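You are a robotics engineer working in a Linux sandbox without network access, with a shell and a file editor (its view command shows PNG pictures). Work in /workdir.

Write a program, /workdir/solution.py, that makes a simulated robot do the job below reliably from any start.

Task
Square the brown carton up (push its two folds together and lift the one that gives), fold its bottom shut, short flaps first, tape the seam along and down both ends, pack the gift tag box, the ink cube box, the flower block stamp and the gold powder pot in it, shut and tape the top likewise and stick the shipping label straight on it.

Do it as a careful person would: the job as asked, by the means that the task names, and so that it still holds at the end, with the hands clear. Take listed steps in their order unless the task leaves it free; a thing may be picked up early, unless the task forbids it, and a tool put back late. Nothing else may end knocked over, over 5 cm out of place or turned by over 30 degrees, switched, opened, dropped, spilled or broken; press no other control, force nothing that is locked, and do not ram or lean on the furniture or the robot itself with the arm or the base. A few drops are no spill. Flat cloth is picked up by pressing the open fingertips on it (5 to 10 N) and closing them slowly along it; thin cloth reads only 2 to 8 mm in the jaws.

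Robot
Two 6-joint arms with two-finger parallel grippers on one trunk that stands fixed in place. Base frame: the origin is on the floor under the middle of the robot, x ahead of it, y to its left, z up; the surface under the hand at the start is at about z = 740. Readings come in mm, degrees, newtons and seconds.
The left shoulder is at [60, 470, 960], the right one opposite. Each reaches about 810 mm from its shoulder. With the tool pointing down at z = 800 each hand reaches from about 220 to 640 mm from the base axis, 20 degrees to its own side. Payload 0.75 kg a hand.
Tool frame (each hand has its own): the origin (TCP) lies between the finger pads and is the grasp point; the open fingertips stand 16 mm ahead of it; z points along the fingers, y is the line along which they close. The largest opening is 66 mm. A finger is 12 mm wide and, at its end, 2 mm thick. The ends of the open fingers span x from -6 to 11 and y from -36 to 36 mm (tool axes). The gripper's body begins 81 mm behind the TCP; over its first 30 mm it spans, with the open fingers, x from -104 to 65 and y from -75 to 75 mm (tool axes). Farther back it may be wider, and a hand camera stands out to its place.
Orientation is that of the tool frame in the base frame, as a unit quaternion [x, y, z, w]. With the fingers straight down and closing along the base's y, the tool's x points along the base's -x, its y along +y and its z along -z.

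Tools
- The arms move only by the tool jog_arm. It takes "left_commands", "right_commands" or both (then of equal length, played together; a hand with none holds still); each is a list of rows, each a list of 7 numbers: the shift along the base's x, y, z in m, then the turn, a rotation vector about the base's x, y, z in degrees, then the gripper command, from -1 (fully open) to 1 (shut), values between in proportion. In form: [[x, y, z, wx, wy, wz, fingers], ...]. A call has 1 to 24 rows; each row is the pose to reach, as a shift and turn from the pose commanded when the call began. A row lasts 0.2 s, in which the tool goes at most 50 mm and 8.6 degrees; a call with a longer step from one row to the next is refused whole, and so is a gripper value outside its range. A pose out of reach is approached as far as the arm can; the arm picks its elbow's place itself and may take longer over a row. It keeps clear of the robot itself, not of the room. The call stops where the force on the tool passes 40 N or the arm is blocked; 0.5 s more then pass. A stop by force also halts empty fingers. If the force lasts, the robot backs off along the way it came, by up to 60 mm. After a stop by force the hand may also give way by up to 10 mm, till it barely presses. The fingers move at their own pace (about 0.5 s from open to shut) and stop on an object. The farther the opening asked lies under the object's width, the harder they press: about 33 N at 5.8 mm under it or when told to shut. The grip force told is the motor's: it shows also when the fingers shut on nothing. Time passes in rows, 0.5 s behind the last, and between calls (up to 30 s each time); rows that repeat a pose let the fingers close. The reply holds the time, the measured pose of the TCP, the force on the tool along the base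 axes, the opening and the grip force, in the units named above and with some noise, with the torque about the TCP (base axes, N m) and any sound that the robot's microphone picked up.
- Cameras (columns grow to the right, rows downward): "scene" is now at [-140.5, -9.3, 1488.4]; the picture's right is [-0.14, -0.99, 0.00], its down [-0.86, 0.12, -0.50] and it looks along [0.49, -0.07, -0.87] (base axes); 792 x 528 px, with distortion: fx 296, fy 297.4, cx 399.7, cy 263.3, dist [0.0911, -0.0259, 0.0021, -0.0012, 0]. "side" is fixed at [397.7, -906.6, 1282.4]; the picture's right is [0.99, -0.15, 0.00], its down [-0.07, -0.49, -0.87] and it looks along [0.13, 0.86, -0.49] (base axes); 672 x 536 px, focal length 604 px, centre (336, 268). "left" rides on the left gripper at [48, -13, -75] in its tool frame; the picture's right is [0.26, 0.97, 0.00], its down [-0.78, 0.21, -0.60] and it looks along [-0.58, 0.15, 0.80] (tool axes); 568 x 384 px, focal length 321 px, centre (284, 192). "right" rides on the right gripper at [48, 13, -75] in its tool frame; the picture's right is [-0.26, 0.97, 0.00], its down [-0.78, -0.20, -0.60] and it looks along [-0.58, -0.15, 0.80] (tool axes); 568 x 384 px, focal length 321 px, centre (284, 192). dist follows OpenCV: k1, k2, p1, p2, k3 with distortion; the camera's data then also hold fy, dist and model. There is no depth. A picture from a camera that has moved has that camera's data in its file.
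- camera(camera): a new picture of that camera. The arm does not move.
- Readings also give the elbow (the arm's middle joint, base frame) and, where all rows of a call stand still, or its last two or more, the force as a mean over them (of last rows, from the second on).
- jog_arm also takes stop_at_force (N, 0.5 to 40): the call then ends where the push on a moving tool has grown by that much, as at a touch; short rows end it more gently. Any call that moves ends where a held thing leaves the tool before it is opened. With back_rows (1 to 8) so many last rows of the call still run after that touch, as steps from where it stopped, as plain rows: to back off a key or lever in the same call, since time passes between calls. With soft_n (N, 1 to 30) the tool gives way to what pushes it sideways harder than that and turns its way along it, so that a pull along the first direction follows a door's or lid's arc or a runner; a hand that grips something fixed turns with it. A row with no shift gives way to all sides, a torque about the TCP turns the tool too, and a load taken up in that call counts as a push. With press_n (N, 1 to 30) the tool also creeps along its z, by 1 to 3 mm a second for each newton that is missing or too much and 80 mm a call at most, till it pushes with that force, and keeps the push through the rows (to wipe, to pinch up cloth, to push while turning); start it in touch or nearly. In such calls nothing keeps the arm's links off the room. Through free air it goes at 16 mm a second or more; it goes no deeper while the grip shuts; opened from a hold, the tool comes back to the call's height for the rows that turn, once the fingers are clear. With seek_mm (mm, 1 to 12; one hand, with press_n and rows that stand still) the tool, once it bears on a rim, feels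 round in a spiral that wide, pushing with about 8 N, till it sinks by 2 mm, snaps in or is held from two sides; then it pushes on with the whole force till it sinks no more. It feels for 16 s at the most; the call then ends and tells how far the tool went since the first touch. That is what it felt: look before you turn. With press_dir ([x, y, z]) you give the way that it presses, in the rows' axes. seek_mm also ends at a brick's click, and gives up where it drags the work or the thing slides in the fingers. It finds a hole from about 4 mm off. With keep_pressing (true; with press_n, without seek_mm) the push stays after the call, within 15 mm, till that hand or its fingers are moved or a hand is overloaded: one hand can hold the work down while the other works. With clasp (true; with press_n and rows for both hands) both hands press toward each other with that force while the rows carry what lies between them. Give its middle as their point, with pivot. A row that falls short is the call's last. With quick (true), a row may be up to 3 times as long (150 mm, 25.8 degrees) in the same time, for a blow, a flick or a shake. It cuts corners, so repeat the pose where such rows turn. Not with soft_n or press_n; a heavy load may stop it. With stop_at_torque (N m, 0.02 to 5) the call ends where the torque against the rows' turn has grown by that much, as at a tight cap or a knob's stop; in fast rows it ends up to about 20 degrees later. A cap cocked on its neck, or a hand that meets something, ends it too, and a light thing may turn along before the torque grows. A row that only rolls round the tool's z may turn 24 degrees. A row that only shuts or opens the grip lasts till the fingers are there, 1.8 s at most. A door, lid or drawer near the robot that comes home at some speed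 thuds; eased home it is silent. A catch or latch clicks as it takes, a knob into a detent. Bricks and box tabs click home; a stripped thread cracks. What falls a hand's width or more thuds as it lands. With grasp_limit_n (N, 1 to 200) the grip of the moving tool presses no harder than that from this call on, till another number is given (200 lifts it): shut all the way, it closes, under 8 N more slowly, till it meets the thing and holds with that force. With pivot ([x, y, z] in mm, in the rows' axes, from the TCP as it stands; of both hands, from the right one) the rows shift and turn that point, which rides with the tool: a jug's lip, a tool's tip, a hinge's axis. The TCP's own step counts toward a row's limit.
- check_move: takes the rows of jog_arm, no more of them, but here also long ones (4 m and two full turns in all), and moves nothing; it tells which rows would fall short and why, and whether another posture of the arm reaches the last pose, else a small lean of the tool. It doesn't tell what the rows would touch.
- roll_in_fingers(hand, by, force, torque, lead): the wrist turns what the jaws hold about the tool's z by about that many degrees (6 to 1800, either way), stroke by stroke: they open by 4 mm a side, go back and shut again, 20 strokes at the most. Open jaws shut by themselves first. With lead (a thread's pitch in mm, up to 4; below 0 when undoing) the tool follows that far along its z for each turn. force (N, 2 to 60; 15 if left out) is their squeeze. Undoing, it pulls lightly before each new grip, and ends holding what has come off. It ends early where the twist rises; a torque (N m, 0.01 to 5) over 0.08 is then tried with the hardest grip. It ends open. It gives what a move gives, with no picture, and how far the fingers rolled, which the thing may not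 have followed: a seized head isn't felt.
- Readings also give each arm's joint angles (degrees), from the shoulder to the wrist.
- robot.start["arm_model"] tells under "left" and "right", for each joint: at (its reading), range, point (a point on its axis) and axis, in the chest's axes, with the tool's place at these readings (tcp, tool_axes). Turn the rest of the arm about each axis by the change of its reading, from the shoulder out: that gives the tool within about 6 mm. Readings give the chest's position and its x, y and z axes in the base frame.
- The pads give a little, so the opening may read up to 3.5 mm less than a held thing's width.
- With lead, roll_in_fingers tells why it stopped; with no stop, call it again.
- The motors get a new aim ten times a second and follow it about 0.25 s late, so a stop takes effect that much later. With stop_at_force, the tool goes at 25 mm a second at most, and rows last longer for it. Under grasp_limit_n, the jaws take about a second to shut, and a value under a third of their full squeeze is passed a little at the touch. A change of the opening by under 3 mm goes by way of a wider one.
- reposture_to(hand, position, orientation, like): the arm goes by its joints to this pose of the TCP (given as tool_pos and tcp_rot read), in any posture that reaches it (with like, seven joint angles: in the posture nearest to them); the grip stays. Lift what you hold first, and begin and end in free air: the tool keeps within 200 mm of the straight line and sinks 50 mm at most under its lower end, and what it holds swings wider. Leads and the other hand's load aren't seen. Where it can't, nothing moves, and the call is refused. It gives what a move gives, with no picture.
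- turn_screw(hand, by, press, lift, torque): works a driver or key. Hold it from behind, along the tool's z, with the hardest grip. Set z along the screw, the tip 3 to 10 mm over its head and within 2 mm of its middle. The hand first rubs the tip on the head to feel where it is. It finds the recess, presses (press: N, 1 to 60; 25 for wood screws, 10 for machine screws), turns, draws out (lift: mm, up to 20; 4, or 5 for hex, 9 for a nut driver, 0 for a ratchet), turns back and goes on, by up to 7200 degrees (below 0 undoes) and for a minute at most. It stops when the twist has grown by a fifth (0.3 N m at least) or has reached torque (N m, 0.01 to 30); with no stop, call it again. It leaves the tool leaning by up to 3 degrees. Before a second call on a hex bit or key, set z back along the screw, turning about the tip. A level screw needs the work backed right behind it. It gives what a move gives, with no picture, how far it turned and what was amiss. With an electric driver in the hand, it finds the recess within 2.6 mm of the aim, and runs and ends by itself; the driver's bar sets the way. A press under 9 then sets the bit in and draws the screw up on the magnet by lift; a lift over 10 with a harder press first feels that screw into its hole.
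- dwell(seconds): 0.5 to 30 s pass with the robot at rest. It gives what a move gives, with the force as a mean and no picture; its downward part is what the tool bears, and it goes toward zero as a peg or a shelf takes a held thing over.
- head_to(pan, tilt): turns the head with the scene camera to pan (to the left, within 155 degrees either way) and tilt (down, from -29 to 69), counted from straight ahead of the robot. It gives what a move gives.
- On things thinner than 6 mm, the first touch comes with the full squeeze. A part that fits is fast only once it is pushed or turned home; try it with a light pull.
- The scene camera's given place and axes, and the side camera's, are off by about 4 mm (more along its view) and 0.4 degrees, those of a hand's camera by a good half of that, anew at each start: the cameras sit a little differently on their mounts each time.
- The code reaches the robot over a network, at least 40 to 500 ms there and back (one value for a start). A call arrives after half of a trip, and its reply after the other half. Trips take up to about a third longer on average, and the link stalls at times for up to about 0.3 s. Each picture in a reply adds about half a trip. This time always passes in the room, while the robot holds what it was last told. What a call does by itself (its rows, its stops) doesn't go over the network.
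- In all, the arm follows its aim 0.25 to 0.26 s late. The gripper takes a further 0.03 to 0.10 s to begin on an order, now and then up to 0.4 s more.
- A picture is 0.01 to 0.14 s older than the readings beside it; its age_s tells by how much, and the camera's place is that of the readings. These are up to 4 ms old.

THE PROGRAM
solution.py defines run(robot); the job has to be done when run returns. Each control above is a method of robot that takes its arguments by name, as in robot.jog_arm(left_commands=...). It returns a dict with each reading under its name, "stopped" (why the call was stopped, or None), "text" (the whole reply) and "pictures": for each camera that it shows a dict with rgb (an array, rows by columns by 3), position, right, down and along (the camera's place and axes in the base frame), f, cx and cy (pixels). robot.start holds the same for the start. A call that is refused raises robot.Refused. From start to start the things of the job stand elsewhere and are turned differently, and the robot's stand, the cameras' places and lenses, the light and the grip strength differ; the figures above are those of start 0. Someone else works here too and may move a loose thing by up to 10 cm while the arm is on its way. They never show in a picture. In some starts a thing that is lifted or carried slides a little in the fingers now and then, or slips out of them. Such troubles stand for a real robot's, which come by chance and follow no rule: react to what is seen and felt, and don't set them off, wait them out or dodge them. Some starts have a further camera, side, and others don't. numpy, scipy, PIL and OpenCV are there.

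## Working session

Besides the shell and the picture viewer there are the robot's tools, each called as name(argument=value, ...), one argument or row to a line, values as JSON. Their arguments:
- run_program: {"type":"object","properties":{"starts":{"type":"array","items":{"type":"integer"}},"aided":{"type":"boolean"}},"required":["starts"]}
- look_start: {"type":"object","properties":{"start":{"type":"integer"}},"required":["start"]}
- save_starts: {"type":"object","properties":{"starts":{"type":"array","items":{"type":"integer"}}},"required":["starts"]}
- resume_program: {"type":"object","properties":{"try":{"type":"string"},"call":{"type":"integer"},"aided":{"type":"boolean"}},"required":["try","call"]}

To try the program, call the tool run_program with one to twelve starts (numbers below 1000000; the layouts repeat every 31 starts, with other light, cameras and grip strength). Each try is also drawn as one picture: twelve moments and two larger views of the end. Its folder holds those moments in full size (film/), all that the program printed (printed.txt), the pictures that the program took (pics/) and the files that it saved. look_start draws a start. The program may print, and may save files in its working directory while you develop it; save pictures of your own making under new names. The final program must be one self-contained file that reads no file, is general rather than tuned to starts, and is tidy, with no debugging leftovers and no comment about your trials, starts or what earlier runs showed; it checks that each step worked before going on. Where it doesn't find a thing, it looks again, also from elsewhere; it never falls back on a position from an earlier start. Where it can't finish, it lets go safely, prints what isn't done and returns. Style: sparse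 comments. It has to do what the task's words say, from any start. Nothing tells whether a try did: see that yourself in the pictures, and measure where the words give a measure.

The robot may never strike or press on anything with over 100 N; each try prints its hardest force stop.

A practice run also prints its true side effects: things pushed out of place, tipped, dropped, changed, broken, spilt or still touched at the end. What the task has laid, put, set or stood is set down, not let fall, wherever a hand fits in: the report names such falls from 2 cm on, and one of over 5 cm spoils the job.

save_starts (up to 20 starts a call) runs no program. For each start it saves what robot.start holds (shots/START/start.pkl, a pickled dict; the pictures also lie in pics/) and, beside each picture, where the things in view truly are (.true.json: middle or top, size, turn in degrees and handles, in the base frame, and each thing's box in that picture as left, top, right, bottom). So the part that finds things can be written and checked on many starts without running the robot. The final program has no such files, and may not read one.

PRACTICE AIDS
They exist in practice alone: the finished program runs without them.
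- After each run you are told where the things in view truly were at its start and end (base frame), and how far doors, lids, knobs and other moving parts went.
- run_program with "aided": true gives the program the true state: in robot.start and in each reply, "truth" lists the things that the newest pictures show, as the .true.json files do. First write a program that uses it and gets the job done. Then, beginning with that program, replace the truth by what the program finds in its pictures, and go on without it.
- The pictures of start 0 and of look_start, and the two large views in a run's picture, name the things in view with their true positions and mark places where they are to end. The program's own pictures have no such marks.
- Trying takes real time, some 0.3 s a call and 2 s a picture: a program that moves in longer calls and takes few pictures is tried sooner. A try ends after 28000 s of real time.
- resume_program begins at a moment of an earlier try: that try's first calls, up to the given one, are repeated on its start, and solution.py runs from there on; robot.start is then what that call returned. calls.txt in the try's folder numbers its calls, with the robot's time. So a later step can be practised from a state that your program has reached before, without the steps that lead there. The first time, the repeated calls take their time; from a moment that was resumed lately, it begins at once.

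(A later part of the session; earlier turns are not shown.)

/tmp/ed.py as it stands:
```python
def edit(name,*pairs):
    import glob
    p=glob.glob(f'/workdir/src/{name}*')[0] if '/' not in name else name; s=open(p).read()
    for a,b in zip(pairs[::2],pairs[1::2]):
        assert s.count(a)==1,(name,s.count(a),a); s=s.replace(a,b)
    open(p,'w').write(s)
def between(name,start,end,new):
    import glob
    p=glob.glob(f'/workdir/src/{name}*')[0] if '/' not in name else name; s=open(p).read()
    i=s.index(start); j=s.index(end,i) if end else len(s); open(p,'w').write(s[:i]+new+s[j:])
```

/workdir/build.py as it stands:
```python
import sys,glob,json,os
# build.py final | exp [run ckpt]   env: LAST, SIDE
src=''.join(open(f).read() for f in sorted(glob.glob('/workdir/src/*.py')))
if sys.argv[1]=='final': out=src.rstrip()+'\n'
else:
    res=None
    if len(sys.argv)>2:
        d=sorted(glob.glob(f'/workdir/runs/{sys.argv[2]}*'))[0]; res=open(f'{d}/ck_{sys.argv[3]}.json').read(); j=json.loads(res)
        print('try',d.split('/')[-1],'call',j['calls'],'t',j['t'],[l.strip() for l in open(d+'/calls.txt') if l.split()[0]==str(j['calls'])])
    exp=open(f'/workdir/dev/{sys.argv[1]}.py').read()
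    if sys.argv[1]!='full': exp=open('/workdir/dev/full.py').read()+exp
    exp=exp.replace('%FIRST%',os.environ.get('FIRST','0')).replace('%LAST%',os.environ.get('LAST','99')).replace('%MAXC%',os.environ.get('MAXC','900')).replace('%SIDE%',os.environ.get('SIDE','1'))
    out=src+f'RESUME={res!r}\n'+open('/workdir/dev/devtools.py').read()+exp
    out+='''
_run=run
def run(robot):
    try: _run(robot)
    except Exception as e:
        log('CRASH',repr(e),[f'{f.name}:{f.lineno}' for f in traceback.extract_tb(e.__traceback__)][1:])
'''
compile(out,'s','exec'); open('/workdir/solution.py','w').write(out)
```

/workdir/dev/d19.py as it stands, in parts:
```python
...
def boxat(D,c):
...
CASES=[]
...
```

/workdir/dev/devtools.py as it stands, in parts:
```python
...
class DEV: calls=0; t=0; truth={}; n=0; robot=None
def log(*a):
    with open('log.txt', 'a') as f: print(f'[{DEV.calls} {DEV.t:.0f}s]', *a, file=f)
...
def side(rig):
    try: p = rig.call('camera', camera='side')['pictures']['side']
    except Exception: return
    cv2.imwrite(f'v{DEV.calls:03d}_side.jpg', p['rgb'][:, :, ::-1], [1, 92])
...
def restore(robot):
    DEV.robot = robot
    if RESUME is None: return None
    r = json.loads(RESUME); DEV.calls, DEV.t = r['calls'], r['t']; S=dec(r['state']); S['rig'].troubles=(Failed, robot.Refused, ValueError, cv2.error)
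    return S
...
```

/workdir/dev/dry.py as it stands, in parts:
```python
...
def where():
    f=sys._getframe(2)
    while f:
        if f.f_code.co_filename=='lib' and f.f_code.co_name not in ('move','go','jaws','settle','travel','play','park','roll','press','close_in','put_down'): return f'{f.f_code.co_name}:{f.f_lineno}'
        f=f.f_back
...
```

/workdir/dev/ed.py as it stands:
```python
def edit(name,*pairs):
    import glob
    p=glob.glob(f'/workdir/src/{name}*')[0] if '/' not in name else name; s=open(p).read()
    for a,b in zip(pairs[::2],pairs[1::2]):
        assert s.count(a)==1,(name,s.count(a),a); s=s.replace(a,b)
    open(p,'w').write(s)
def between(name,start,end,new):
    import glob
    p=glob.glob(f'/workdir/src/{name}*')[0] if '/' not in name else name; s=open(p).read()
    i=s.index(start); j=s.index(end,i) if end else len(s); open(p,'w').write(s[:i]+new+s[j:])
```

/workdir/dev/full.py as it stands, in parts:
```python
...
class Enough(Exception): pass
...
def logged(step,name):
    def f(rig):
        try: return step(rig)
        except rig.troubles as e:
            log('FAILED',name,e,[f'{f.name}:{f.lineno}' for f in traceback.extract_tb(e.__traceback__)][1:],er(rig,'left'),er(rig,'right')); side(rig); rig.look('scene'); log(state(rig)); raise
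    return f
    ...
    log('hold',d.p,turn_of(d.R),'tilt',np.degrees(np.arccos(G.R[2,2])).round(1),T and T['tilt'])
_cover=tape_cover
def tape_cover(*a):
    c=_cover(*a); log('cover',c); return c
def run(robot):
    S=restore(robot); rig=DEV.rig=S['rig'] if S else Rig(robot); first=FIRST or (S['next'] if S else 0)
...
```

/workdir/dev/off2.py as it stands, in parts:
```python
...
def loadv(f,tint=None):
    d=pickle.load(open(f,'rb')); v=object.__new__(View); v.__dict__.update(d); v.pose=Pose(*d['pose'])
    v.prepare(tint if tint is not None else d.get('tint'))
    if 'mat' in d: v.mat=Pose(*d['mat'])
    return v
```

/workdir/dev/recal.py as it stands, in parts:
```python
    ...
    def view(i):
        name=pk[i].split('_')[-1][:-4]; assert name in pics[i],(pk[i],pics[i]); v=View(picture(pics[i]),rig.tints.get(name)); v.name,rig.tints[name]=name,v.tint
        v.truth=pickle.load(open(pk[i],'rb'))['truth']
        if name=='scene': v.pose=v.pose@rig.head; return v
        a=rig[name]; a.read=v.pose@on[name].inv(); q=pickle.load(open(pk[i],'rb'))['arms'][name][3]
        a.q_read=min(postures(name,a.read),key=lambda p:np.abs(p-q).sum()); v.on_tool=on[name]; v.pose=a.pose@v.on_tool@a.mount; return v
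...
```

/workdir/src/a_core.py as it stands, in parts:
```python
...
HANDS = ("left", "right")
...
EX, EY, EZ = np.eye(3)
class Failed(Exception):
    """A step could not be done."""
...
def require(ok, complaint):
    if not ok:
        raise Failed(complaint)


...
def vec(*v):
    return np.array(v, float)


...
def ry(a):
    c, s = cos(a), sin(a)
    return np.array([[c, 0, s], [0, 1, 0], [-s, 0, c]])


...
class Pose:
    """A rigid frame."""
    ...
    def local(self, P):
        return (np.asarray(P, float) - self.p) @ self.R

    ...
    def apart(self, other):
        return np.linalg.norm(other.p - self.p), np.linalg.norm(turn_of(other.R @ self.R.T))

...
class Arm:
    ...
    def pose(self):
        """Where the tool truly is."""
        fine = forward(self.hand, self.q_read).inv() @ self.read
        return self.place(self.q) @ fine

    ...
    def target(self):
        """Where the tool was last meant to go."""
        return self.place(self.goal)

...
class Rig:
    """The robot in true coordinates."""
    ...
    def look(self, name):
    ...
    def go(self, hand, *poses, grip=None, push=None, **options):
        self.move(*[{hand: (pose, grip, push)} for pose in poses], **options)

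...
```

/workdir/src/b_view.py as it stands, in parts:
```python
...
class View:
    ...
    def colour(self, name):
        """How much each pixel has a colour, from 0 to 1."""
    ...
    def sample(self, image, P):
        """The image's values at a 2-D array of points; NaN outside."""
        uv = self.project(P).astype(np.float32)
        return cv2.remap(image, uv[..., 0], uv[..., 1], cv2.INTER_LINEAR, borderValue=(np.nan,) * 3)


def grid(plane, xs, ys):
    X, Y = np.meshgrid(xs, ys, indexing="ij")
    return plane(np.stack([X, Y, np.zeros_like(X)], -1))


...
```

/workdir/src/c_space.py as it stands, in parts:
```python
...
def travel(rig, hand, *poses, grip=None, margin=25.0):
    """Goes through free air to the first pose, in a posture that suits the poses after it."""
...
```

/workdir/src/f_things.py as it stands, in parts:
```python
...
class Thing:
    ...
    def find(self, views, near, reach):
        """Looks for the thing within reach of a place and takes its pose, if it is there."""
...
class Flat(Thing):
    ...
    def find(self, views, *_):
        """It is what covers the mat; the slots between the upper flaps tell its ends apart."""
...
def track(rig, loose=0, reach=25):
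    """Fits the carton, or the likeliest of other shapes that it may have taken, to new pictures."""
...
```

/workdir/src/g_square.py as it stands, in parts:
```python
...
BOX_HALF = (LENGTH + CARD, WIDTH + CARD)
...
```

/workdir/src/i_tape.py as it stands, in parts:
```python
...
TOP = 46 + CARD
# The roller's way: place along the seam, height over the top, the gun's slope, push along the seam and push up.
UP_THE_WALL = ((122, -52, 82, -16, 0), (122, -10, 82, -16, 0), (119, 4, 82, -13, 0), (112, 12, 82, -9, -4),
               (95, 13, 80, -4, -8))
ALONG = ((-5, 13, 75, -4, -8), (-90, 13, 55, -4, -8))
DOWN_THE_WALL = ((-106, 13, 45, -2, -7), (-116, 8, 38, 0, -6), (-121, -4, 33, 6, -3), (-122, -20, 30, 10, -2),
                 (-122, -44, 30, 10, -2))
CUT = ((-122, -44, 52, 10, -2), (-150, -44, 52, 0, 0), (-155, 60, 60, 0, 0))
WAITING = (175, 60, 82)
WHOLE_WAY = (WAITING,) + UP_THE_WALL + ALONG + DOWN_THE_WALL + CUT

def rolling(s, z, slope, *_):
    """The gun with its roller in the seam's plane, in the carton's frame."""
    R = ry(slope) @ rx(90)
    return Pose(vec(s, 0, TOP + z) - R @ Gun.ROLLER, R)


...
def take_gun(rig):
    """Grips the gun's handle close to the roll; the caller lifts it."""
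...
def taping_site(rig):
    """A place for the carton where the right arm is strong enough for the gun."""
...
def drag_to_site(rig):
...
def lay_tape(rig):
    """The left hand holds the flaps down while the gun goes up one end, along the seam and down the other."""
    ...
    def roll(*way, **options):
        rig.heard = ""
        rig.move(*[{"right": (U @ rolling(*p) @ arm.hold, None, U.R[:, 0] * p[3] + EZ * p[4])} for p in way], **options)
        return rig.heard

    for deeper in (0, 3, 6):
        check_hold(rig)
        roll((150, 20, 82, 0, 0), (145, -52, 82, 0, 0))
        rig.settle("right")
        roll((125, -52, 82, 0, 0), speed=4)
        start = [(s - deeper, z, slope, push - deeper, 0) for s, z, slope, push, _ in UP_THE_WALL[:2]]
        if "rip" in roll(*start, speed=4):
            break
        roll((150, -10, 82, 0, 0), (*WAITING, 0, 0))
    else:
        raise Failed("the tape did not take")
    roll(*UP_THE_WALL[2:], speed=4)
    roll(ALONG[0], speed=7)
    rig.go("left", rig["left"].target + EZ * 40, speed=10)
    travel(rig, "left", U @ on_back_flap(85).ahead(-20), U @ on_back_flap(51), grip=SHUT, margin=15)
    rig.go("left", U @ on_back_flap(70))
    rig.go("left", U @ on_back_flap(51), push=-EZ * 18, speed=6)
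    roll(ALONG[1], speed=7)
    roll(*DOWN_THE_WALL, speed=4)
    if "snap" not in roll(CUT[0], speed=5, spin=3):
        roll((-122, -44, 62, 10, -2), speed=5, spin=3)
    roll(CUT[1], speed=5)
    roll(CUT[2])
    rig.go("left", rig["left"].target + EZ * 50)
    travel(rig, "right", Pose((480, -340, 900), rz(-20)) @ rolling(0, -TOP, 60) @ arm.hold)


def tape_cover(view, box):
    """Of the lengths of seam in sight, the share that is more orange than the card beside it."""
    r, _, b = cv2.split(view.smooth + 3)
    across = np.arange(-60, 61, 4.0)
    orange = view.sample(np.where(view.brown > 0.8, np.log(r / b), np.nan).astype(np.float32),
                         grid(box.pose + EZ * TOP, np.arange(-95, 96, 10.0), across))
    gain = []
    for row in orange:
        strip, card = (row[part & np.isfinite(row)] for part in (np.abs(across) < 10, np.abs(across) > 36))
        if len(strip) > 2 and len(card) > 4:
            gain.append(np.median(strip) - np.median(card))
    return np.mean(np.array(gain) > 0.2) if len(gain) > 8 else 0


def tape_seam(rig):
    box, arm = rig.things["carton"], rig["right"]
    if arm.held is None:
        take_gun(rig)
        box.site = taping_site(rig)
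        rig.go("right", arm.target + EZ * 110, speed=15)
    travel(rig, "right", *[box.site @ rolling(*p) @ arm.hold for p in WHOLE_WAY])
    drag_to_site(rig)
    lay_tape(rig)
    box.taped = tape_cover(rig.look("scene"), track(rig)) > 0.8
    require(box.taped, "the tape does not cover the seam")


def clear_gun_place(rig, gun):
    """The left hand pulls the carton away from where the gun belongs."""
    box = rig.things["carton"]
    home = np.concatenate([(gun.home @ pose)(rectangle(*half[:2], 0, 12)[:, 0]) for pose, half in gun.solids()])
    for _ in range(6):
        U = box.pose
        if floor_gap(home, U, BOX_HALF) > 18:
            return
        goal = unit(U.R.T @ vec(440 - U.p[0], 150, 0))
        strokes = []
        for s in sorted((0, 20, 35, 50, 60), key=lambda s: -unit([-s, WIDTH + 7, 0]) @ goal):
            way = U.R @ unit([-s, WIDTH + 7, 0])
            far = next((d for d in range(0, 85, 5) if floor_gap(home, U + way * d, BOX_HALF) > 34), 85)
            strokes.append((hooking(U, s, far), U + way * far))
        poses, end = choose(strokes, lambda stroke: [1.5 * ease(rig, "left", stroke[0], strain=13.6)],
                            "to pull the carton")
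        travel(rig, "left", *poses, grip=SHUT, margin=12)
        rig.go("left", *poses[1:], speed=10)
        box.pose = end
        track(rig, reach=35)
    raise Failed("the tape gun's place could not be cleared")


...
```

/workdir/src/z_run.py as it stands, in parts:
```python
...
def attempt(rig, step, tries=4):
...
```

View /workdir/v/a.png

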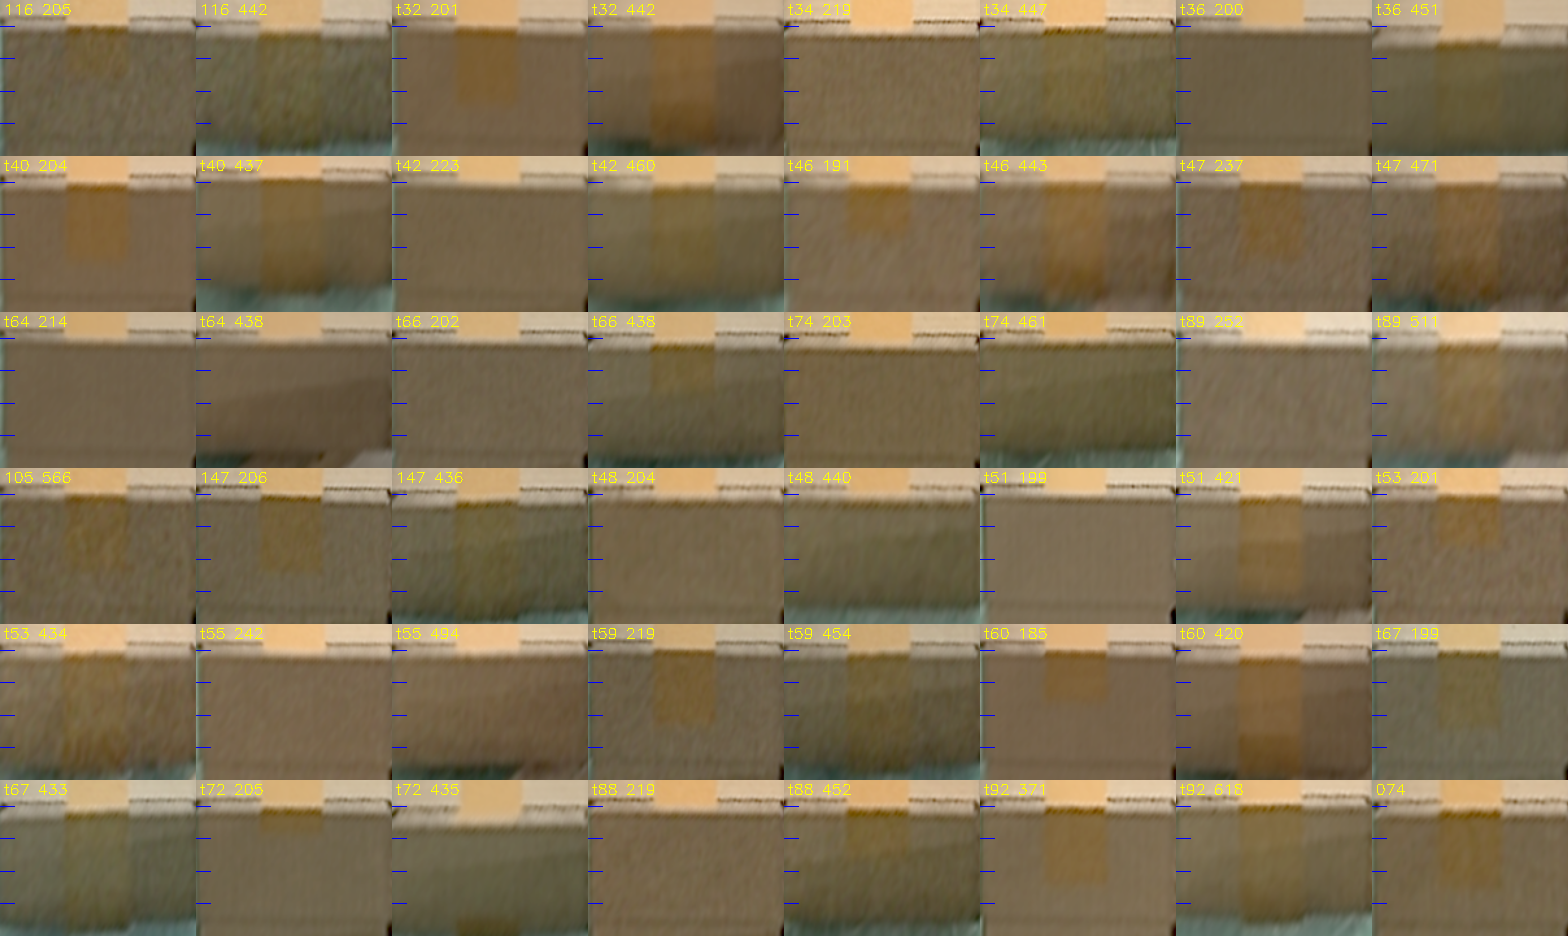

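```bash
cd /workdir; cat > dev/d20.py <<'E'
__name__='x'
exec(open('/workdir/dev/d19.py').read())
def gains(view,plane,lengths):
    r,_,b=cv2.split(view.smooth+3); across=np.arange(-60,61,2.0)
    o=view.sample(np.where(view.brown>0.5,np.log(r/b),np.nan).astype(np.float32),grid(plane,lengths,across))
    out=[]
    for row in o:
        s,c,d=(row[p&np.isfinite(row)] for p in (np.abs(across)<16,across>32,across<-32))
        out.append(np.median(s)-(np.median(c)+np.median(d))/2 if min(len(s),len(c),len(d))>3 else np.nan)
    return np.array(out)
np.set_printoptions(precision=2,suppress=True,linewidth=200)
for D,c in CASES:
    v=loadv(f'{D}/v{c:03d}_scene.pkl'); U=boxat(D,c)
    g=gains(v,U@Pose((-108.5,0,TOP),ry(90)),np.arange(6,60,4.)); print(D[-3:],c,(g*100).round().astype(int) if np.isfinite(g).all() else g)
E
python3 dev/d20.py; cat src/g_square.py; grep -n "1.22" -B8 -A8 src/d_match.py
```

```text
116 205 [71 49 42 43 45 46 42 32 19  8  0 -1 -1 -2]
116 442 [48 49 38 31 28 26 22 19 19 20 19 16 18 21]
t32 201 [84 75 59 57 57 58 59 59 56 54 52 49 41 30]
t32 442 [64 60 53 52 51 47 43 42 41 38 35 33 39 45]
t34 219 [16 12  4  1  0 -1  2  5  4  3  1 -1 -2 -4]
t34 447 [61 33 28 29 26 22 21 24 25 26 28 28 29 28]
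t36 200 [12  5  1 -1 -1  0 -1 -2 -1 -1 -1 -1 -1 -1]
t36 451 [36 42 54 47 34 28 25 22 20 21 24 27 28 29]
t40 204 [88 67 57 56 56 56 57 57 56 55 53 50 45 35]
t40 437 [48 42 42 40 37 34 32 30 28 27 27 29 33 36]
t42 223 [13  7  1  0  0 -1  0  0 -1 -1  0  0  0 -1]
t42 460 [59 54 40 35 33 29 27 29 34 36 37 38 37 35]
t46 191 [83 88 79 69 60 57 55 48 36 24 13  5  1 -1]
t46 443 [62 59 55 54 53 51 49 45 39 35 34 37 40 44]
t47 237 [76 60 57 58 55 55 54 52 51 52 50 48 41 25]
t47 471 [63 53 49 49 46 41 37 36 35 30 27 26 30 37]
t64 214 [16  8  3  1  1  0  0  0  0  0  0  1  0  1]
t64 438 [12  7  2  0  0 -1 -2 -4 -2  1  2  0 -1 -1]
t66 202 [12  3 -1  1  1  0 -1 -1  0  0  1  1 -1 -1]
t66 438 [60 69 54 51 50 46 42 38 34 26 14  6  0 -3]
t74 203 [21 18  7 -2 -3 -3 -4 -2  1  3  4  2  0 -1]
t74 461 [18  9  1  0 -1 -3 -4 -3 -2 -2 -1 -1  0  0]
t89 252 [18 14  7  2  0  0  0  1  0 -1  1  2  2  1]
t89 511 [46 52 44 39 36 33 30 29 32 34 37 36 35 34]
105 566 [70 47 38 39 40 45 49 48 42 40 39 37 33 23]
147 206 [82 53 47 47 47 48 52 48 45 41 43 45 44 32]
147 436 [56 58 41 39 39 35 31 28 25 29 34 36 34 35]
t48 204 [19 13  5  2  1  0 -2 -3 -2 -2 -4 -4 -4 -2]
t48 440 [20 16  9  4  1 -1 -1  2  3  1  0  0  0  0]
t51 199 [11  2  0  1  0 -1  0  1  0  0  0  0  0 -1]
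t51 421 [63 56 47 45 43 41 38 38 45 48 48 46 45 41]
t53 201 [84 62 58 61 58 56 54 45 33 19  8  3  0 -1]
t53 434 [53 49 38 37 36 29 27 23 19 16 16 15 16 20]
t55 242 [14 10  3  1  1 -1 -2 -3 -2 -1  0  1  1  0]
t55 494 [12  8  4  3  0  0 -1  2  3  4  4  3  1  1]
t59 219 [70 57 61 61 59 57 57 56 56 56 55 53 41 24]
t59 454 [64 57 49 46 44 38 31 28 34 35 36 40 44 41]
t60 185 [77 60 56 56 52 50 48 42 30 15  5  1 -1  0]
t60 420 [50 67 58 54 53 52 48 44 44 43 39 35 34 36]
t67 199 [67 46 42 41 40 41 42 42 41 40 40 40 34 24]
t67 433 [49 47 37 31 31 27 24 22 20 17 14 12 13 16]
t72 205 [80 61 48 37 22  9  3  1  0 -1  0  0  1  1]
t72 435 [33 26 20 14  7  2  0 -1 -1 -1  2  3  2  0]
t88 219 [15  9  4  3  3 -1 -2 -2 -4 -4 -3  0  1  0]
t88 452 [81 66 51 47 45 42 38 34 28 19  9  5  5  5]
t92 371 [84 58 49 50 51 52 52 50 49 48 47 47 42 30]
t92 618 [55 41 38 37 35 31 29 27 26 24 22 22 23 27]
# ---------------------------------------------------------------- squaring the carton

LYING = Pose((0, 0, WIDTH + CARD), rx(90))
ON_FLAPS, ON_END = TABLE + 46 + FLAP, TABLE + 47
BOX_HALF = (LENGTH + CARD, WIDTH + CARD)
LEFT, RIGHT, FRONT, BACK = (-1, 0), (1, 0), (0, -1), (0, 1)
GAPING, EASED, OVERBENT = 8, 13, 138


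def pin(deep, y, z):
    """The left hand's tips on the lowest flap, in the flat carton's frame."""
    return tip_at((55, y, z), aim(66, 42, 90)) if deep else tip_at((28, y, z), aim(75, 50, 90))


def on_fold(deep, angle, off=0.0):
    """The right hand against the fold that rises; one open finger gets under it while it lies flat."""
    if not deep:
        return tip_at((105 + 147 * cos(angle) + off, -85, 3 + 150 * sin(angle)),
                      aim(180, np.interp(angle, (10, 45), (75, 62)), 90), -1)
    yaw, pitch = np.interp(angle, (45, OVERBENT), (180, 152)), np.interp(angle, (20, 90, OVERBENT), (66, 45, 33))
    fold = vec(108 + off, -25, 0) + ry(-angle) @ EX * 150
    return tip_at(fold - ry(-max(angle, pitch)) @ EX * np.interp(angle, (45, OVERBENT), (13, 62)), aim(yaw, pitch, 90))


def pinning(F, deep):
    return [F @ pin(deep, y, z) for y, z in ((-138, 50), (-138, 8), (-102 if deep else -112, 5))]


def lifting(F, angle):
    deep = angle > GAPING
    angles = np.linspace(angle, OVERBENT, 8) if deep else np.linspace(0, 45, 8)
    start = F @ on_fold(deep, angles[0], 14)
    return [start + EZ * 50, start] + [F @ on_fold(deep, a) for a in angles]


def raising(lying, upright, side, swerve=0):
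    """The left hand's poses for gripping the upper long flap and standing the carton on its top flaps.

    The carton swerves on its way so that the wrist stays bent."""
    grip = Pose((-5, WIDTH + CARD / 2, 108), frame((1, 0, -1), (0, side, 0)))
    poses = [(lying @ grip).ahead(-60)]
    for t, z in ((0, 0), (0, 25), (0.25, 55), (0.5, 62), (0.75, 48), (1, 22), (1, 1)):
        pose = lying.towards(upright, t) + EZ * z
        poses.append((pose @ grip).turned(rz(swerve * sin(180 * t)), pose(grip.p)))
    return poses


def squaring_ease(rig, F):
    feet = footprints(rig)
    leaning = feet + np.outer(np.minimum(2 * (feet[:, 2] - TABLE), 106), F.R[:, 0])
    yield (floor_gap(leaning, F, (105, 121)) + 45) / 50
    yield (rig.mat.local(F(28, -140, 0))[0] + MAT[0] + 30) / 15
    for deep in (True, False):
        yield ease(rig, "left", pinning(F, deep), clear=8)
        yield ease(rig, "right", lifting(F, EASED * deep), clear=12, width=0 if deep else 66)
    yield max(ease(rig, "left", raising(F @ LYING, F @ LYING, side)[:3]) for side in (1, -1))


def slide(rig, flat):
    """Both hands press on the flat carton and slide it to where it can be squared."""
    feet = footprints(rig)

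    def rate(F):
        yield (floor_gap(feet, F @ Flat.MIDDLE, Flat.HALF) + 5) / 20
        yield from squaring_ease(rig, F)

    sites = spots(485, rig.mat.p[1] + 100, TABLE, (-90, -98, -82, -106, -74), 96, 12)
    goal = choose(sites, rate, "to square the carton")
    start, end = flat.pose @ Flat.MIDDLE, goal @ Flat.MIDDLE
    count = int(max(np.divide(start.apart(end), (30, 10)))) + 1
    shifts = [vec(x, y, 0) for x in range(-60, 61, 10) for y in range(-60, 61, 10)]
    path = [start]
    for t in np.arange(1, count) / count:
        direct = start.towards(end, t)
        merits = [min(floor_gap(feet, direct + d, Flat.HALF), 12) - 0.15 * np.linalg.norm(d) for d in shifts]
        path.append(direct + shifts[np.argmax(merits)])
    path = (path + [end])[:7]
    across = start.towards(path[-1], 0.5).R.T @ EY
    levels = [start + EZ * 55] + path + [path[-1] + EZ * 55]
    ways = {}
    for h in HANDS:
        options = [[tip_at(pose(-SIDE[h] * across * radius + EZ * 9), aim(SIDE[h] * yaw, pitch)) for pose in levels]
                   for radius in (135, 105, 75) for yaw in (50, 75, 25) for pitch in (70, 62, 80, 54)]
        ways[h] = choose(options, lambda poses: [ease(rig, h, poses)], "to slide the carton")
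        travel(rig, h, *ways[h], grip=SHUT)
    if still_there(rig, flat):
        rig.move({h: ways[h][1] + EZ * 12 for h in HANDS})
        rig.move(*[{h: (ways[h][i], None, -EZ * 6) for h in HANDS} for i in range(1, len(levels) - 1)], speed=9)
        rig.move({h: ways[h][-2] + EZ * 4 for h in HANDS}, {h: ways[h][-1] for h in HANDS}, speed=15)
        flat.pose = path[-1] @ Flat.MIDDLE.inv()
    park(rig, *HANDS)


def still_there(rig, flat):
    before = flat.pose
    return flat.find([rig.look(name) for name in ("scene", *HANDS)]) and before.apart(flat.pose)[0] < 15


def ease_creases(rig, flat, wedge):
    """Pins the lowest flap's rim, pushes the folds together and lifts the one that gives, half way.

    The carton then gapes enough for the tips to get inside."""
    F = flat.pose
    rig.move({"left": F @ pin(False, -140, 8), "right": F @ on_fold(False, 0, 14)}, speed=15)
    rig.go("left", F @ pin(False, -140, -1), push=-EZ * 5, speed=3)
    floor = rig["left"].tip[2] - TABLE
    rig.go("left", F @ pin(False, -135, floor + wedge), speed=3)
    rig.settle(*HANDS, within=0.8)
    rig.go("left", F @ pin(False, -112, floor + wedge), speed=6)
    rig.go("left", F @ pin(False, -112, floor + 2.5), push=-EZ * 12, speed=4)
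    rig.go("right", F @ on_fold(False, 0), push=-F.R[:, 0] * 6, speed=4)
    rig.go("right", *[F @ on_fold(False, a) for a in (10, 20, 30, 45)], push=-F.R[:, 0] * 6, speed=8)
    away = [F @ on_fold(False, *p) for p in ((25, -2), (EASED, 4), (EASED, 20))]
    rig.go("right", *away, away[-1] + EZ * 50, speed=12)
    rig.go("left", F @ pin(False, -125, 10), F @ pin(False, -145, 50))
    flat.angle = EASED


def lift_fold(rig, flat):
    """Pins the lowest flap and holds the fold so far past upright that the carton springs back square."""
    F, start = flat.pose, max(EASED, flat.angle - 3)
    rig.move({"left": F @ pin(True, -135, 12), "right": F @ on_fold(True, start, 14)}, speed=15)
    rig.settle(*HANDS, within=1.5)
    rig.go("left", F @ pin(True, -102, 11), speed=10)
    rig.go("left", F @ pin(True, -102, 5), push=-EZ * 12, speed=4)
    rig.go("right", F @ on_fold(True, start), push=-F.R[:, 0] * 6, speed=4)
    rig.move(*[{"right": (F @ on_fold(True, a), None, F.R @ vec(-5 - a / 60, 0, 7 * min(cos(a), 0)))}
               for a in np.linspace(start, OVERBENT, 10)[1:]], speed=10)
    rig.call("dwell", seconds=10)
    back = [F @ on_fold(True, *p) for p in ((120, 0), (100, 0), (85, 10), (70, 20))]
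    rig.go("right", *back, back[-1] + EZ * 50, speed=15)
    rig.go("left", F @ pin(True, -102, 11), F @ pin(True, -140, 12), F @ pin(True, -150, 60), speed=12)
    flat.angle = 80
    park(rig, *HANDS)
    views = [rig.look("scene")]
    fits = [Carton(F @ LYING + F.R[:, 0] * WIDTH * sin(a), a).fit(views, 35, 12, 0) for a in range(-4, 33, 4)]
    box, quality, _ = max(fits, key=lambda fit: fit[1])
    if quality < 0.42:
        flat.angle = 45
    elif box.shear > 14:
        flat.pose, flat.angle = box.pose @ LYING.inv() - box.pose.R[:, 0] * WIDTH * sin(box.shear), 90 - box.shear
    else:
        rig.things["carton"] = box


def square_carton(rig):
    flat, enough = rig.things["carton"], 0.45
    for wedge in (6, 6, 7.5, 4.5) * 3:
        deep = flat.angle > GAPING
        if flat.angle < 22 and min(squaring_ease(rig, flat.pose)) < enough:
            slide(rig, flat)
            enough *= 0.6
        else:
            travel(rig, "left", *pinning(flat.pose, deep), grip=SHUT)
            travel(rig, "right", *lifting(flat.pose, flat.angle), grip=SHUT if deep else OPEN)
            if flat.angle > 55 or still_there(rig, flat):
                lift_fold(rig, flat) if deep else ease_creases(rig, flat, wedge)
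        if rig.things["carton"] is not flat:
            return
        if flat.angle < 55:
            seek(rig, "left", flat, rig.mat.p, 0)
    raise Failed("the carton did not open")


def stand_up(rig):
    """Stands the carton up with its bottom on top."""
    box, feet, arm = rig.things["carton"], footprints(rig), rig["left"]
    if box.pose.R[2, 2] > 0.9:
        return

    def rate(option):
        U, *style = option
        yield (floor_gap(feet, U, BOX_HALF) - 10) / 30
        yield (95 - overhang(rig, U, BOX_HALF)) / 50
        yield ease(rig, "left", raising(box.pose, U, *style))
        yield from closing_ease(rig, U, 0)

    options = list(itertools.product(spots(440, 60, ON_FLAPS, (-90, -80, -100), 100), (1, -1), (-20, -35, 20)))
    U, *style = choose(options, rate, "to stand the carton up")
    travel(rig, "left", *raising(box.pose, U, *style), grip=OPEN)
    poses = raising(track(rig).pose, U, *style)
    rig.go("left", *poses[:2], speed=15)
    rig.jaws("left", SHUT)
    require(arm.width > 1, "the carton's flap was not gripped")
    arm.load, arm.pinching, box.expected = (0.1, EZ * 80), True, [Carton(U)]
    rig.go("left", *poses[2:-1], speed=20)
    rig.go("left", poses[-1], speed=6)
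    arm.release()
    box.pose, box.expected = U, ()
    rig.jaws("left", OPEN)
    rig.go("left", arm.target.ahead(-60))
    track(rig, 12, 35)


50-                              interpolation=cv2.INTER_CUBIC)
51-
52-        colour = np.clip(part(view.smooth), 0, None)
53-        light = cv2.GaussianBlur(np.log(colour + 80), (0, 0), 1.1)
54-        dx, dy = (cv2.Sobel(light, -1, *order) * self.zoom * 180 for order in ((1, 0), (0, 1)))
55-        edge = cv2.Canny(dx.astype(np.int16), dy.astype(np.int16), 22, 33, L2gradient=True) > 0
56-        strong = np.hypot(dx, dy).max(2) > 60
57-        angle = np.degrees(np.arctan2(2 * (dx * dy).sum(2), (dx * dx - dy * dy).sum(2))) / 2
58:        grey = (colour.max(2) < 95) & (colour.max(2) < 1.22 * colour.min(2) + 3)
59-        arm = cv2.morphologyEx(grey.astype(np.uint8), cv2.MORPH_OPEN, disc(3 * self.zoom + 1))
60-        arm = cv2.dilate(arm, disc(4 * self.zoom + 1)) > 0
61-        arm &= near != "white"
62-        if near is not None:
63-            edge &= cv2.dilate((part(view.colour(near)) > 0.5).astype(np.uint8), disc(2 * self.zoom + 3)) > 0
64-        maps = [[cv2.distanceTransform((~(chosen & ~arm & (np.abs(wrap(angle - k * 180 / DIRECTIONS, 180)) < 15)))
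65-                                       .astype(np.uint8), cv2.DIST_L2, 3) for k in range(DIRECTIONS)]
66-                for chosen in (edge & strong, edge)]
```

```bash
cd /workdir; cp -r src dev/src_072; grep -n "class Flat" -A48 src/f_things.py; cat > dev/e_tmp.py <<'E'
from ed import *
edit('i_','''DOWN_THE_WALL = ((-106, 13, 45, -2, -7), (-116, 8, 38, 0, -6), (-121, -4, 33, 6, -3), (-122, -20, 30, 10, -2),
                 (-122, -44, 30, 10, -2))
''','''OVER_THE_EDGE = (-114, 13, 44, -4, -6)
DOWN_THE_WALL = ((-127, 1, 35, 0, -2), (-122, -6, 30, 6, -2), (-122, -20, 30, 10, -2), (-122, -44, 30, 10, -2))
''','''WHOLE_WAY = (WAITING,) + UP_THE_WALL + ALONG + DOWN_THE_WALL + CUT''','''WHOLE_WAY = (WAITING, *UP_THE_WALL, *ALONG, OVER_THE_EDGE, *DOWN_THE_WALL, *CUT)''',
'''        start = [(s - deeper, z, slope, push - deeper, 0) for s, z, slope, push, _ in UP_THE_WALL[:2]]
        if "rip" in roll(*start, speed=4):
            break
        roll((150, -10, 82, 0, 0), (*WAITING, 0, 0))
    else:
        raise Failed("the tape did not take")
    roll(*UP_THE_WALL[2:], speed=4)
''','''        start = [(s - deeper, z, slope, push - deeper, 0) for s, z, slope, push, _ in UP_THE_WALL[:3]]
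        if "rip" in roll(*start[:2], speed=4):
            break
        roll((150, -36, 82, 0, 0), (150, 20, 82, 0, 0), (*WAITING, 0, 0))
    else:
        raise Failed("the tape did not take")
    roll(start[2], *UP_THE_WALL[3:], speed=4)
''','''UP_THE_WALL = ((122, -52, 82, -16, 0), (122, -10, 82, -16, 0), (119, 4, 82, -13, 0), (112, 12, 82, -9, -4),
               (95, 13, 80, -4, -8))''','''UP_THE_WALL = ((122, -52, 82, -16, 0), (122, -36, 82, -16, 0), (122, -10, 82, -16, 0), (119, 4, 82, -13, 0),
               (112, 12, 82, -9, -4), (95, 13, 80, -4, -8))''',
'''    roll(*DOWN_THE_WALL, speed=4)
''','''    level = arm.pose(arm.contact)[2]
    for further in range(0, 25, 8):
        roll(OVER_THE_EDGE - vec(further, 0, 0, 0, 0), speed=4)
        if arm.pose(arm.contact)[2] < level - 7:
            break
    roll(*(DOWN_THE_WALL - np.outer((1, 0.5, 0.25, 0.25), (further, 0, 0, 0, 0))), speed=4)
''',
'''    box.taped = tape_cover(rig.look("scene"), track(rig)) > 0.8
    require(box.taped, "the tape does not cover the seam")
''','''    box.taped = well_taped(rig.look("scene"), track(rig).pose)
    require(box.taped, "the tape does not cover the seam and its end")
''')
s=open('../src/i_tape.py').read()
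a,b=s.index('def tape_cover'),s.index('def tape_seam')
s=s[:a]+'''def tape_seen(view, face, places):
    """For the places in sight along a face's middle line: whether it is more orange than the card beside it."""
    r, _, b = cv2.split(view.smooth + 3)
    across = np.arange(-60, 61, 2.0)
    orange = view.sample(np.where(view.brown > 0.6, np.log(r / b), np.nan).astype(np.float32),
                         grid(face, places, across))
    seen = []
    for row in orange:
        strip, card = (row[part & np.isfinite(row)] for part in (np.abs(across) < 13, np.abs(across) > 34))
        if len(strip) > 4 and len(card) > 8:
            seen.append(np.median(strip) - np.median(card) > 0.13)
    return seen


def well_taped(view, U):
    seam = tape_seen(view, U + EZ * TOP, np.arange(-95, 96, 10.0))
    end = tape_seen(view, U @ Pose((-BOX_HALF[0], 0, TOP), ry(90)), np.arange(14, 31, 4.0))
    return len(seam) > 8 and np.mean(seam) > 0.93 and all(end)


'''+s[b:]
open('../src/i_tape.py','w').write(s)
E
cd dev; python3 e_tmp.py; cd ..; cat > dev/d20.py <<'E'
__name__='x'
exec(open('/workdir/dev/d19.py').read())
def gains(view, face, places):
    r, _, b = cv2.split(view.smooth + 3)
    across = np.arange(-60, 61, 2.0)
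    orange = view.sample(np.where(view.brown > 0.6, np.log(r / b), np.nan).astype(np.float32), grid(face, places, across))
    seen = []
    for row in orange:
        strip, card = (row[part & np.isfinite(row)] for part in (np.abs(across) < 13, np.abs(across) > 34))
        if len(strip) > 4 and len(card) > 8: seen.append(int(100*(np.median(strip) - np.median(card))))
    return seen
for D,c in CASES:
    v=loadv(f'{D}/v{c:03d}_scene.pkl'); U=boxat(D,c); g=gains(v,U+EZ*TOP,np.arange(-95,96,10.))
    print(D[-3:],c,well_taped(v,U),len(g),sorted(g)[:3],gains(v,U@Pose((-108.5,0,TOP),ry(90)),np.arange(14,31,4.)))
E
python3 dev/d20.py
```

```text
130:class Flat(Thing):
131-    """The carton before it is squared, in the frame of its front wall, which lies underneath."""
132-
133-    name = "carton"
134-    MIDDLE, HALF = Pose((75, 0, 0), np.eye(3)), (180, 121)
135-
136-    def __init__(self, mat):
137-        self.mat, self.angle = mat, 2.0
138-
139-    def solids(self):
140-        return [block(WORLD, (-105, -121, 0), (105 + 150 * cos(self.angle), 121, 4 + 150 * sin(self.angle)))]
141-
142-    @staticmethod
143-    def outline(angle):
144-        """The upper two walls with their flaps, when the short walls have risen by angle."""
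145-        fold = vec(-105, 0, 5) + vec(cos(angle), 0, sin(angle)) * 150
146-        slope = vec(cos(angle), 0, sin(angle))
147-        run = [(-slope * 150, 0), (-slope * 150, 117), (-slope * 3, 117), (-slope * 3, 44), (EX * 3, 44), (EX * 3, 121),
148-               (EX * 210, 121), (EX * 210, 0)]
149-        return np.concatenate([wire(*[fold + p + EY * s * y for p, y in run], step=9.1) for s in (1, -1)])
150-
151-    def find(self, views, *_):
152-        """It is what covers the mat; the slots between the upper flaps tell its ends apart."""
153-        starts = [] if self.pose is None else [self.pose]
154-        xs = np.arange(-400, 401, 4.0)
155-        X, Y = np.meshgrid(xs, xs, indexing="ij")
156-        points = grid(self.mat + EZ * 5, xs, xs)
157-        cover = np.nan_to_num(views[0].sample(views[0].brown - 2 * views[0].green, points)) * inside(X, Y, *(MAT - 4))
158-        best = (0.35, [])
159-        for yaw in range(0, 180, 3):
160-            kernel = inside(X * cos(yaw) + Y * sin(yaw), Y * cos(yaw) - X * sin(yaw), *self.HALF)[45:-45, 45:-45]
161-            score = cv2.filter2D(cover, -1, kernel / kernel.sum(), borderType=cv2.BORDER_CONSTANT)
162-            i, j = np.unravel_index(score.argmax(), score.shape)
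163-            if score[i, j] > best[0]:
164-                best = (score[i, j], [Pose(points[i, j] - EZ * 5, self.mat.R @ rz(yaw + k)) @ self.MIDDLE.inv()
165-                                      for k in (0, 180)])
166-        angles = np.arange(1.0, 60, 1.5) if self.angle > 5 else np.array([self.angle])
167-        lower = np.concatenate([wire((-105, s * 121, 2), (102, s * 121, 2)) for s in (1, -1)])
168-        parts = [Part([self.outline(a) for a in angles])]
169-        if self.angle > 5:
170-            parts.append(Part([lower], blocks=self.solids()))
171-        fits = []
172-        for start in starts + best[1]:
173-            edges = [Edges(view, start(self.MIDDLE.p), 270, "brown") for view in views]
174-            pose, shapes, quality, count = match(edges, start, parts, *((30, 8) if self.angle > 5 else (10, 4)))
175-            fits.append(((quality - 0.3) * count, quality, pose, angles[shapes[0]]))
176-        _, quality, pose, angle = max(fits, key=lambda fit: fit[0], default=(0, 0, None, 0))
177-        if quality > 0.42:
178-            self.pose, self.angle = pose, angle
116 205 True 20 [55, 55, 56] [42, 43, 45, 47, 43]
116 442 True 20 [52, 52, 53] [35, 28, 25, 24, 21]
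t32 201 True 20 [50, 51, 52] [59, 57, 57, 57, 58]
t32 442 True 20 [40, 40, 42] [53, 51, 50, 47, 43]
t34 219 False 20 [51, 53, 56] [3, 0, 0, 0, 2]
t34 447 True 20 [50, 50, 51] [28, 27, 25, 21, 21]
t36 200 False 20 [56, 57, 58] [0, 0, -1, 0, -1]
t36 451 True 20 [49, 51, 53] [54, 47, 34, 28, 25]
t40 204 True 20 [50, 50, 52] [57, 56, 55, 56, 56]
t40 437 True 20 [47, 48, 49] [40, 39, 37, 34, 31]
t42 223 False 20 [50, 50, 52] [1, 0, 0, 0, 0]
t42 460 True 20 [48, 50, 51] [40, 35, 33, 30, 28]
t46 191 True 20 [53, 55, 55] [78, 68, 60, 56, 56]
t46 443 True 20 [43, 44, 46] [54, 54, 53, 52, 51]
t47 237 True 20 [52, 53, 53] [60, 57, 55, 54, 54]
t47 471 True 20 [42, 43, 44] [48, 48, 46, 42, 39]
t64 214 False 20 [53, 54, 54] [3, 1, 0, 0, 0]
t64 438 False 20 [44, 44, 47] [2, 0, 0, -1, -2]
t66 202 False 20 [51, 51, 53] [0, 1, 0, 0, -1]
t66 438 True 20 [50, 51, 51] [52, 50, 49, 46, 44]
t74 203 False 20 [54, 57, 59] [6, -2, -3, -2, -3]
t74 461 False 20 [55, 57, 57] [1, 0, -1, -2, -4]
t89 252 False 20 [44, 46, 46] [6, 2, 0, 0, 1]
t89 511 True 20 [39, 41, 42] [44, 38, 34, 33, 31]
105 566 True 20 [56, 56, 56] [37, 37, 40, 45, 49]
147 206 True 20 [55, 56, 57] [47, 47, 46, 49, 51]
147 436 True 20 [53, 55, 56] [41, 39, 39, 35, 30]
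t48 204 False 20 [58, 58, 59] [6, 1, 1, 0, -1]
t48 440 False 20 [57, 57, 58] [9, 3, 0, 0, 0]
t51 199 False 20 [52, 53, 53] [0, 1, 0, 0, 0]
t51 421 True 20 [41, 42, 43] [47, 45, 43, 41, 39]
t53 201 True 20 [51, 51, 52] [58, 60, 59, 56, 53]
t53 434 True 20 [42, 44, 44] [33, 35, 35, 29, 25]
t55 242 False 20 [50, 50, 53] [3, 1, 0, 0, -2]
t55 494 False 20 [38, 39, 41] [4, 2, 0, 0, -1]
t59 219 True 20 [52, 52, 54] [60, 61, 60, 58, 55]
t59 454 True 20 [50, 52, 53] [49, 46, 43, 37, 29]
t60 185 True 20 [50, 50, 52] [56, 55, 52, 49, 48]
t60 420 True 20 [39, 40, 42] [58, 53, 53, 52, 48]
t67 199 True 20 [55, 56, 57] [41, 41, 39, 39, 41]
t67 433 True 20 [48, 50, 52] [36, 30, 29, 26, 23]
t72 205 False 20 [55, 55, 56] [48, 37, 21, 8, 2]
t72 435 False 20 [53, 55, 57] [20, 13, 6, 2, 0]
t88 219 False 20 [56, 57, 57] [3, 3, 3, -1, -2]
t88 452 True 20 [55, 55, 56] [50, 46, 45, 41, 37]
t92 371 True 20 [54, 55, 55] [49, 50, 50, 51, 51]
t92 618 True 20 [49, 50, 50] [39, 38, 35, 31, 28]
```

```bash
cd /workdir; grep -n "taped" src/*.py; cat > dev/e_tmp.py <<'E'
from ed import *
s=open('../src/i_tape.py').read()
a,b=s.index('def tape_seen'),s.index('def clear_gun_place')
s=s[:a]+'''def tape_tint(view, face, places):
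    """For the places in sight along a face's middle line: how much more orange it is than the card beside it."""
    r, _, b = cv2.split(view.smooth + 3)
    across = np.arange(-60, 61, 2.0)
    orange = view.sample(np.where(view.brown > 0.6, np.log(r / b), np.nan).astype(np.float32),
                         grid(face, places, across))
    gain = []
    for row in orange:
        strip, card = (row[part & np.isfinite(row)] for part in (np.abs(across) < 13, np.abs(across) > 34))
        if len(strip) > 4 and len(card) > 8:
            gain.append(np.median(strip) - np.median(card))
    return np.array(gain)


def tape_seam(rig):
    box, arm = rig.things["carton"], rig["right"]
    if arm.held is None:
        take_gun(rig)
        box.site = box.pose if box.taped else taping_site(rig)
        rig.go("right", arm.target + EZ * 110, speed=15)
    travel(rig, "right", *[box.site @ rolling(*p) @ arm.hold for p in WHOLE_WAY])
    if not box.taped:
        drag_to_site(rig)
    lay_tape(rig)
    view, U = rig.look("scene"), track(rig).pose
    seam = tape_tint(view, U + EZ * TOP, np.arange(-95, 91, 5.0)) > 0.2
    end = tape_tint(view, U @ Pose((-BOX_HALF[0], 0, TOP), ry(90)), np.arange(14, 31, 4.0)) > 0.12
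    box.taped = seam.sum() > 16
    require(box.taped and (~seam).sum() < 2, "the tape does not cover the seam")
    require(end.all(), "the tape does not go down the carton's end")


'''+s[b:]
open('../src/i_tape.py','w').write(s)
edit('g_','''    before = flat.pose
    return flat.find([rig.look(name) for name in ("scene", *HANDS)]) and before.apart(flat.pose)[0] < 15
''','''    """A carton that the hands hide twice running, and that lay still in between, is taken to be there."""
    before, views = flat.pose, [rig.look(name) for name in ("scene", *HANDS)]
    if flat.find(views) or flat.find(views[:1]):
        return before.apart(flat.pose)[0] < 15
    earlier, flat.hidden_at = flat.hidden_at, before
    return earlier is not None and before.apart(earlier)[0] < 8
''')
edit('f_','''    name = "carton"
    MIDDLE''','''    name, hidden_at = "carton", None
    MIDDLE''')
edit('d_','''1.22 * colour.min(2) + 3)''','''1.22 * colour.min(2) + (3 if view.name == "scene" else 9))''')
E
cd dev; python3 e_tmp.py; cd ..; sed -n '/^def lay_tape/,/^def tape_tint/p' src/i_tape.py; sed -n '/^def track/,/^def /p' src/f_things.py; grep -n "View(" src/*.py
```

```text
src/e_carton.py:15:    locked, taped, site, expected = False, False, None, ()
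src/f_things.py:290:    box.pose, box.flaps, box.shear, box.taped = fitted.pose, fitted.flaps, fitted.shear, fitted.taped
src/i_tape.py:167:def well_taped(view, U):
src/i_tape.py:182:    box.taped = well_taped(rig.look("scene"), track(rig).pose)
src/i_tape.py:183:    require(box.taped, "the tape does not cover the seam and its end")
src/j_pack.py:63:    """Turns the carton about its diagonal and sets it on its taped bottom."""
src/j_pack.py:65:    if not box.taped:
src/j_pack.py:87:    box.flaps, box.taped = turned.flaps, False
src/z_run.py:42:        if carton.shut() and not carton.taped:
src/z_run.py:44:        track(rig, 0 if carton.taped else 45, 35)
def lay_tape(rig):
    """The left hand holds the flaps down while the gun goes up one end, along the seam and down the other."""
    box, arm = rig.things["carton"], rig["right"]
    travel(rig, "left", box.pose @ over_seam(125), box.pose @ over_seam(53), grip=OPEN, margin=15)
    U = track(rig, 15).pose
    rig.go("left", U @ over_seam(120))
    rig.settle("left", within=1)
    rig.go("left", U @ over_seam(80), push=-EZ * 5, speed=10)
    U = press_shut(rig, U)

    def roll(*way, **options):
        rig.heard = ""
        rig.move(*[{"right": (U @ rolling(*p) @ arm.hold, None, U.R[:, 0] * p[3] + EZ * p[4])} for p in way], **options)
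        return rig.heard

    for deeper in (0, 3, 6):
        check_hold(rig)
        roll((150, 20, 82, 0, 0), (145, -52, 82, 0, 0))
        rig.settle("right")
        roll((125, -52, 82, 0, 0), speed=4)
        start = [(s - deeper, z, slope, push - deeper, 0) for s, z, slope, push, _ in UP_THE_WALL[:3]]
        if "rip" in roll(*start[:2], speed=4):
            break
        roll((150, -36, 82, 0, 0), (150, 20, 82, 0, 0), (*WAITING, 0, 0))
    else:
        raise Failed("the tape did not take")
    roll(start[2], *UP_THE_WALL[3:], speed=4)
    roll(ALONG[0], speed=7)
    rig.go("left", rig["left"].target + EZ * 40, speed=10)
    travel(rig, "left", U @ on_back_flap(85).ahead(-20), U @ on_back_flap(51), grip=SHUT, margin=15)
    rig.go("left", U @ on_back_flap(70))
    rig.go("left", U @ on_back_flap(51), push=-EZ * 18, speed=6)
    roll(ALONG[1], speed=7)
    level = arm.pose(arm.contact)[2]
    for further in range(0, 25, 8):
        roll(OVER_THE_EDGE - vec(further, 0, 0, 0, 0), speed=4)
        if arm.pose(arm.contact)[2] < level - 7:
            break
    roll(*(DOWN_THE_WALL - np.outer((1, 0.5, 0.25, 0.25), (further, 0, 0, 0, 0))), speed=4)
    if "snap" not in roll(CUT[0], speed=5, spin=3):
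        roll((-122, -44, 62, 10, -2), speed=5, spin=3)
    roll(CUT[1], speed=5)
    roll(CUT[2])
    rig.go("left", rig["left"].target + EZ * 50)
    travel(rig, "right", Pose((480, -340, 900), rz(-20)) @ rolling(0, -TOP, 60) @ arm.hold)


def tape_tint(view, face, places):
def track(rig, loose=0, reach=25):
    """Fits the carton, or the likeliest of other shapes that it may have taken, to new pictures."""
    box = rig.things["carton"]
    views = [rig.look("scene")]
    fits = [shape.fit(views, reach, reach / 2, loose) for shape in box.leanings()]
    if max(fit[1] for fit in fits) < (0.42 if box.shut() else 0.47) or box.expected:
        views += [rig.look(hand) for hand in HANDS]
        fits += [shape.fit(views, wide, wide / 2.5, loose)
                 for shape in (box, *box.expected) for wide in (reach, 60, 120)]
    fitted, quality, count = max(fits, key=lambda fit: (fit[1] - 0.3) * fit[2])
    require(quality > 0.36 and count > 60, "the carton is not as it should be")
    box.pose, box.flaps, box.shear, box.taped = fitted.pose, fitted.flaps, fitted.shear, fitted.taped
    box.expected = ()
    return box


src/a_core.py:330:        view = View(self.call("camera", camera=name)["pictures"][name], self.tints.get(name))
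```

```bash
cd /workdir; cat > dev/e_tmp.py <<'E'
from ed import *
edit('d_','''        grey = (colour.max(2) < 95) & (colour.max(2) < 1.22 * colour.min(2) + (3 if view.name == "scene" else 9))
''','''        cast = 9 if view.name in HANDS and near == "brown" else 3
        grey = (colour.max(2) < 95) & (colour.max(2) < 1.22 * colour.min(2) + cast)
''')
s=open('full.py').read()
s=s.replace('''_cover=tape_cover
def tape_cover(*a):
    c=_cover(*a); log('cover',c); return c
''','''_cover=tape_tint
def tape_tint(*a):
    c=_cover(*a); log('cover' if len(a[2])>9 else 'wall',len(c),np.sort(c*100).astype(int)[:5])
    if len(a[2])<9: side(DEV.rig)
    return c
_move=Rig.move
def _dmove(self,*a,**k):
    r=_move(self,*a,**k); f=sys._getframe(1)
    if f.f_code.co_name=='roll' and k.get('speed',25)<6:
        arm=self['right']; U=self.things['carton'].pose; log('   roller',(U.local(arm.target(arm.contact))-EZ*TOP)[[0,2]],(U.local(arm.pose(arm.contact))-EZ*TOP)[[0,2]])
    return r
Rig.move=_dmove
''')
open('full.py','w').write(s)
E
cd dev; python3 e_tmp.py; cd ..; cat > dev/tp3.py <<'E'
def run(robot):
    S=restore(robot); rig=DEV.rig=S['rig']; DEV.step=4
    global travel, press_shut, drag_to_site, track
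    keep=travel,press_shut,track,Rig.go,Rig.settle
    def skip(*a,**k): return rig.things['carton']
    def shut(rig,U):
        global travel, press_shut, track
        travel,press_shut,track,Rig.go,Rig.settle=keep; return U
    travel=track=Rig.go=Rig.settle=drag_to_site=skip; press_shut=shut
    attempt(rig,logged(tape_seam,'tape'))
E
MAXC=800 SIDE=0 python3 build.py tp3 072_start48 t178
```

```text
try 072_start48 call 178 t 492.8 ['178 493.2 s camera']
```

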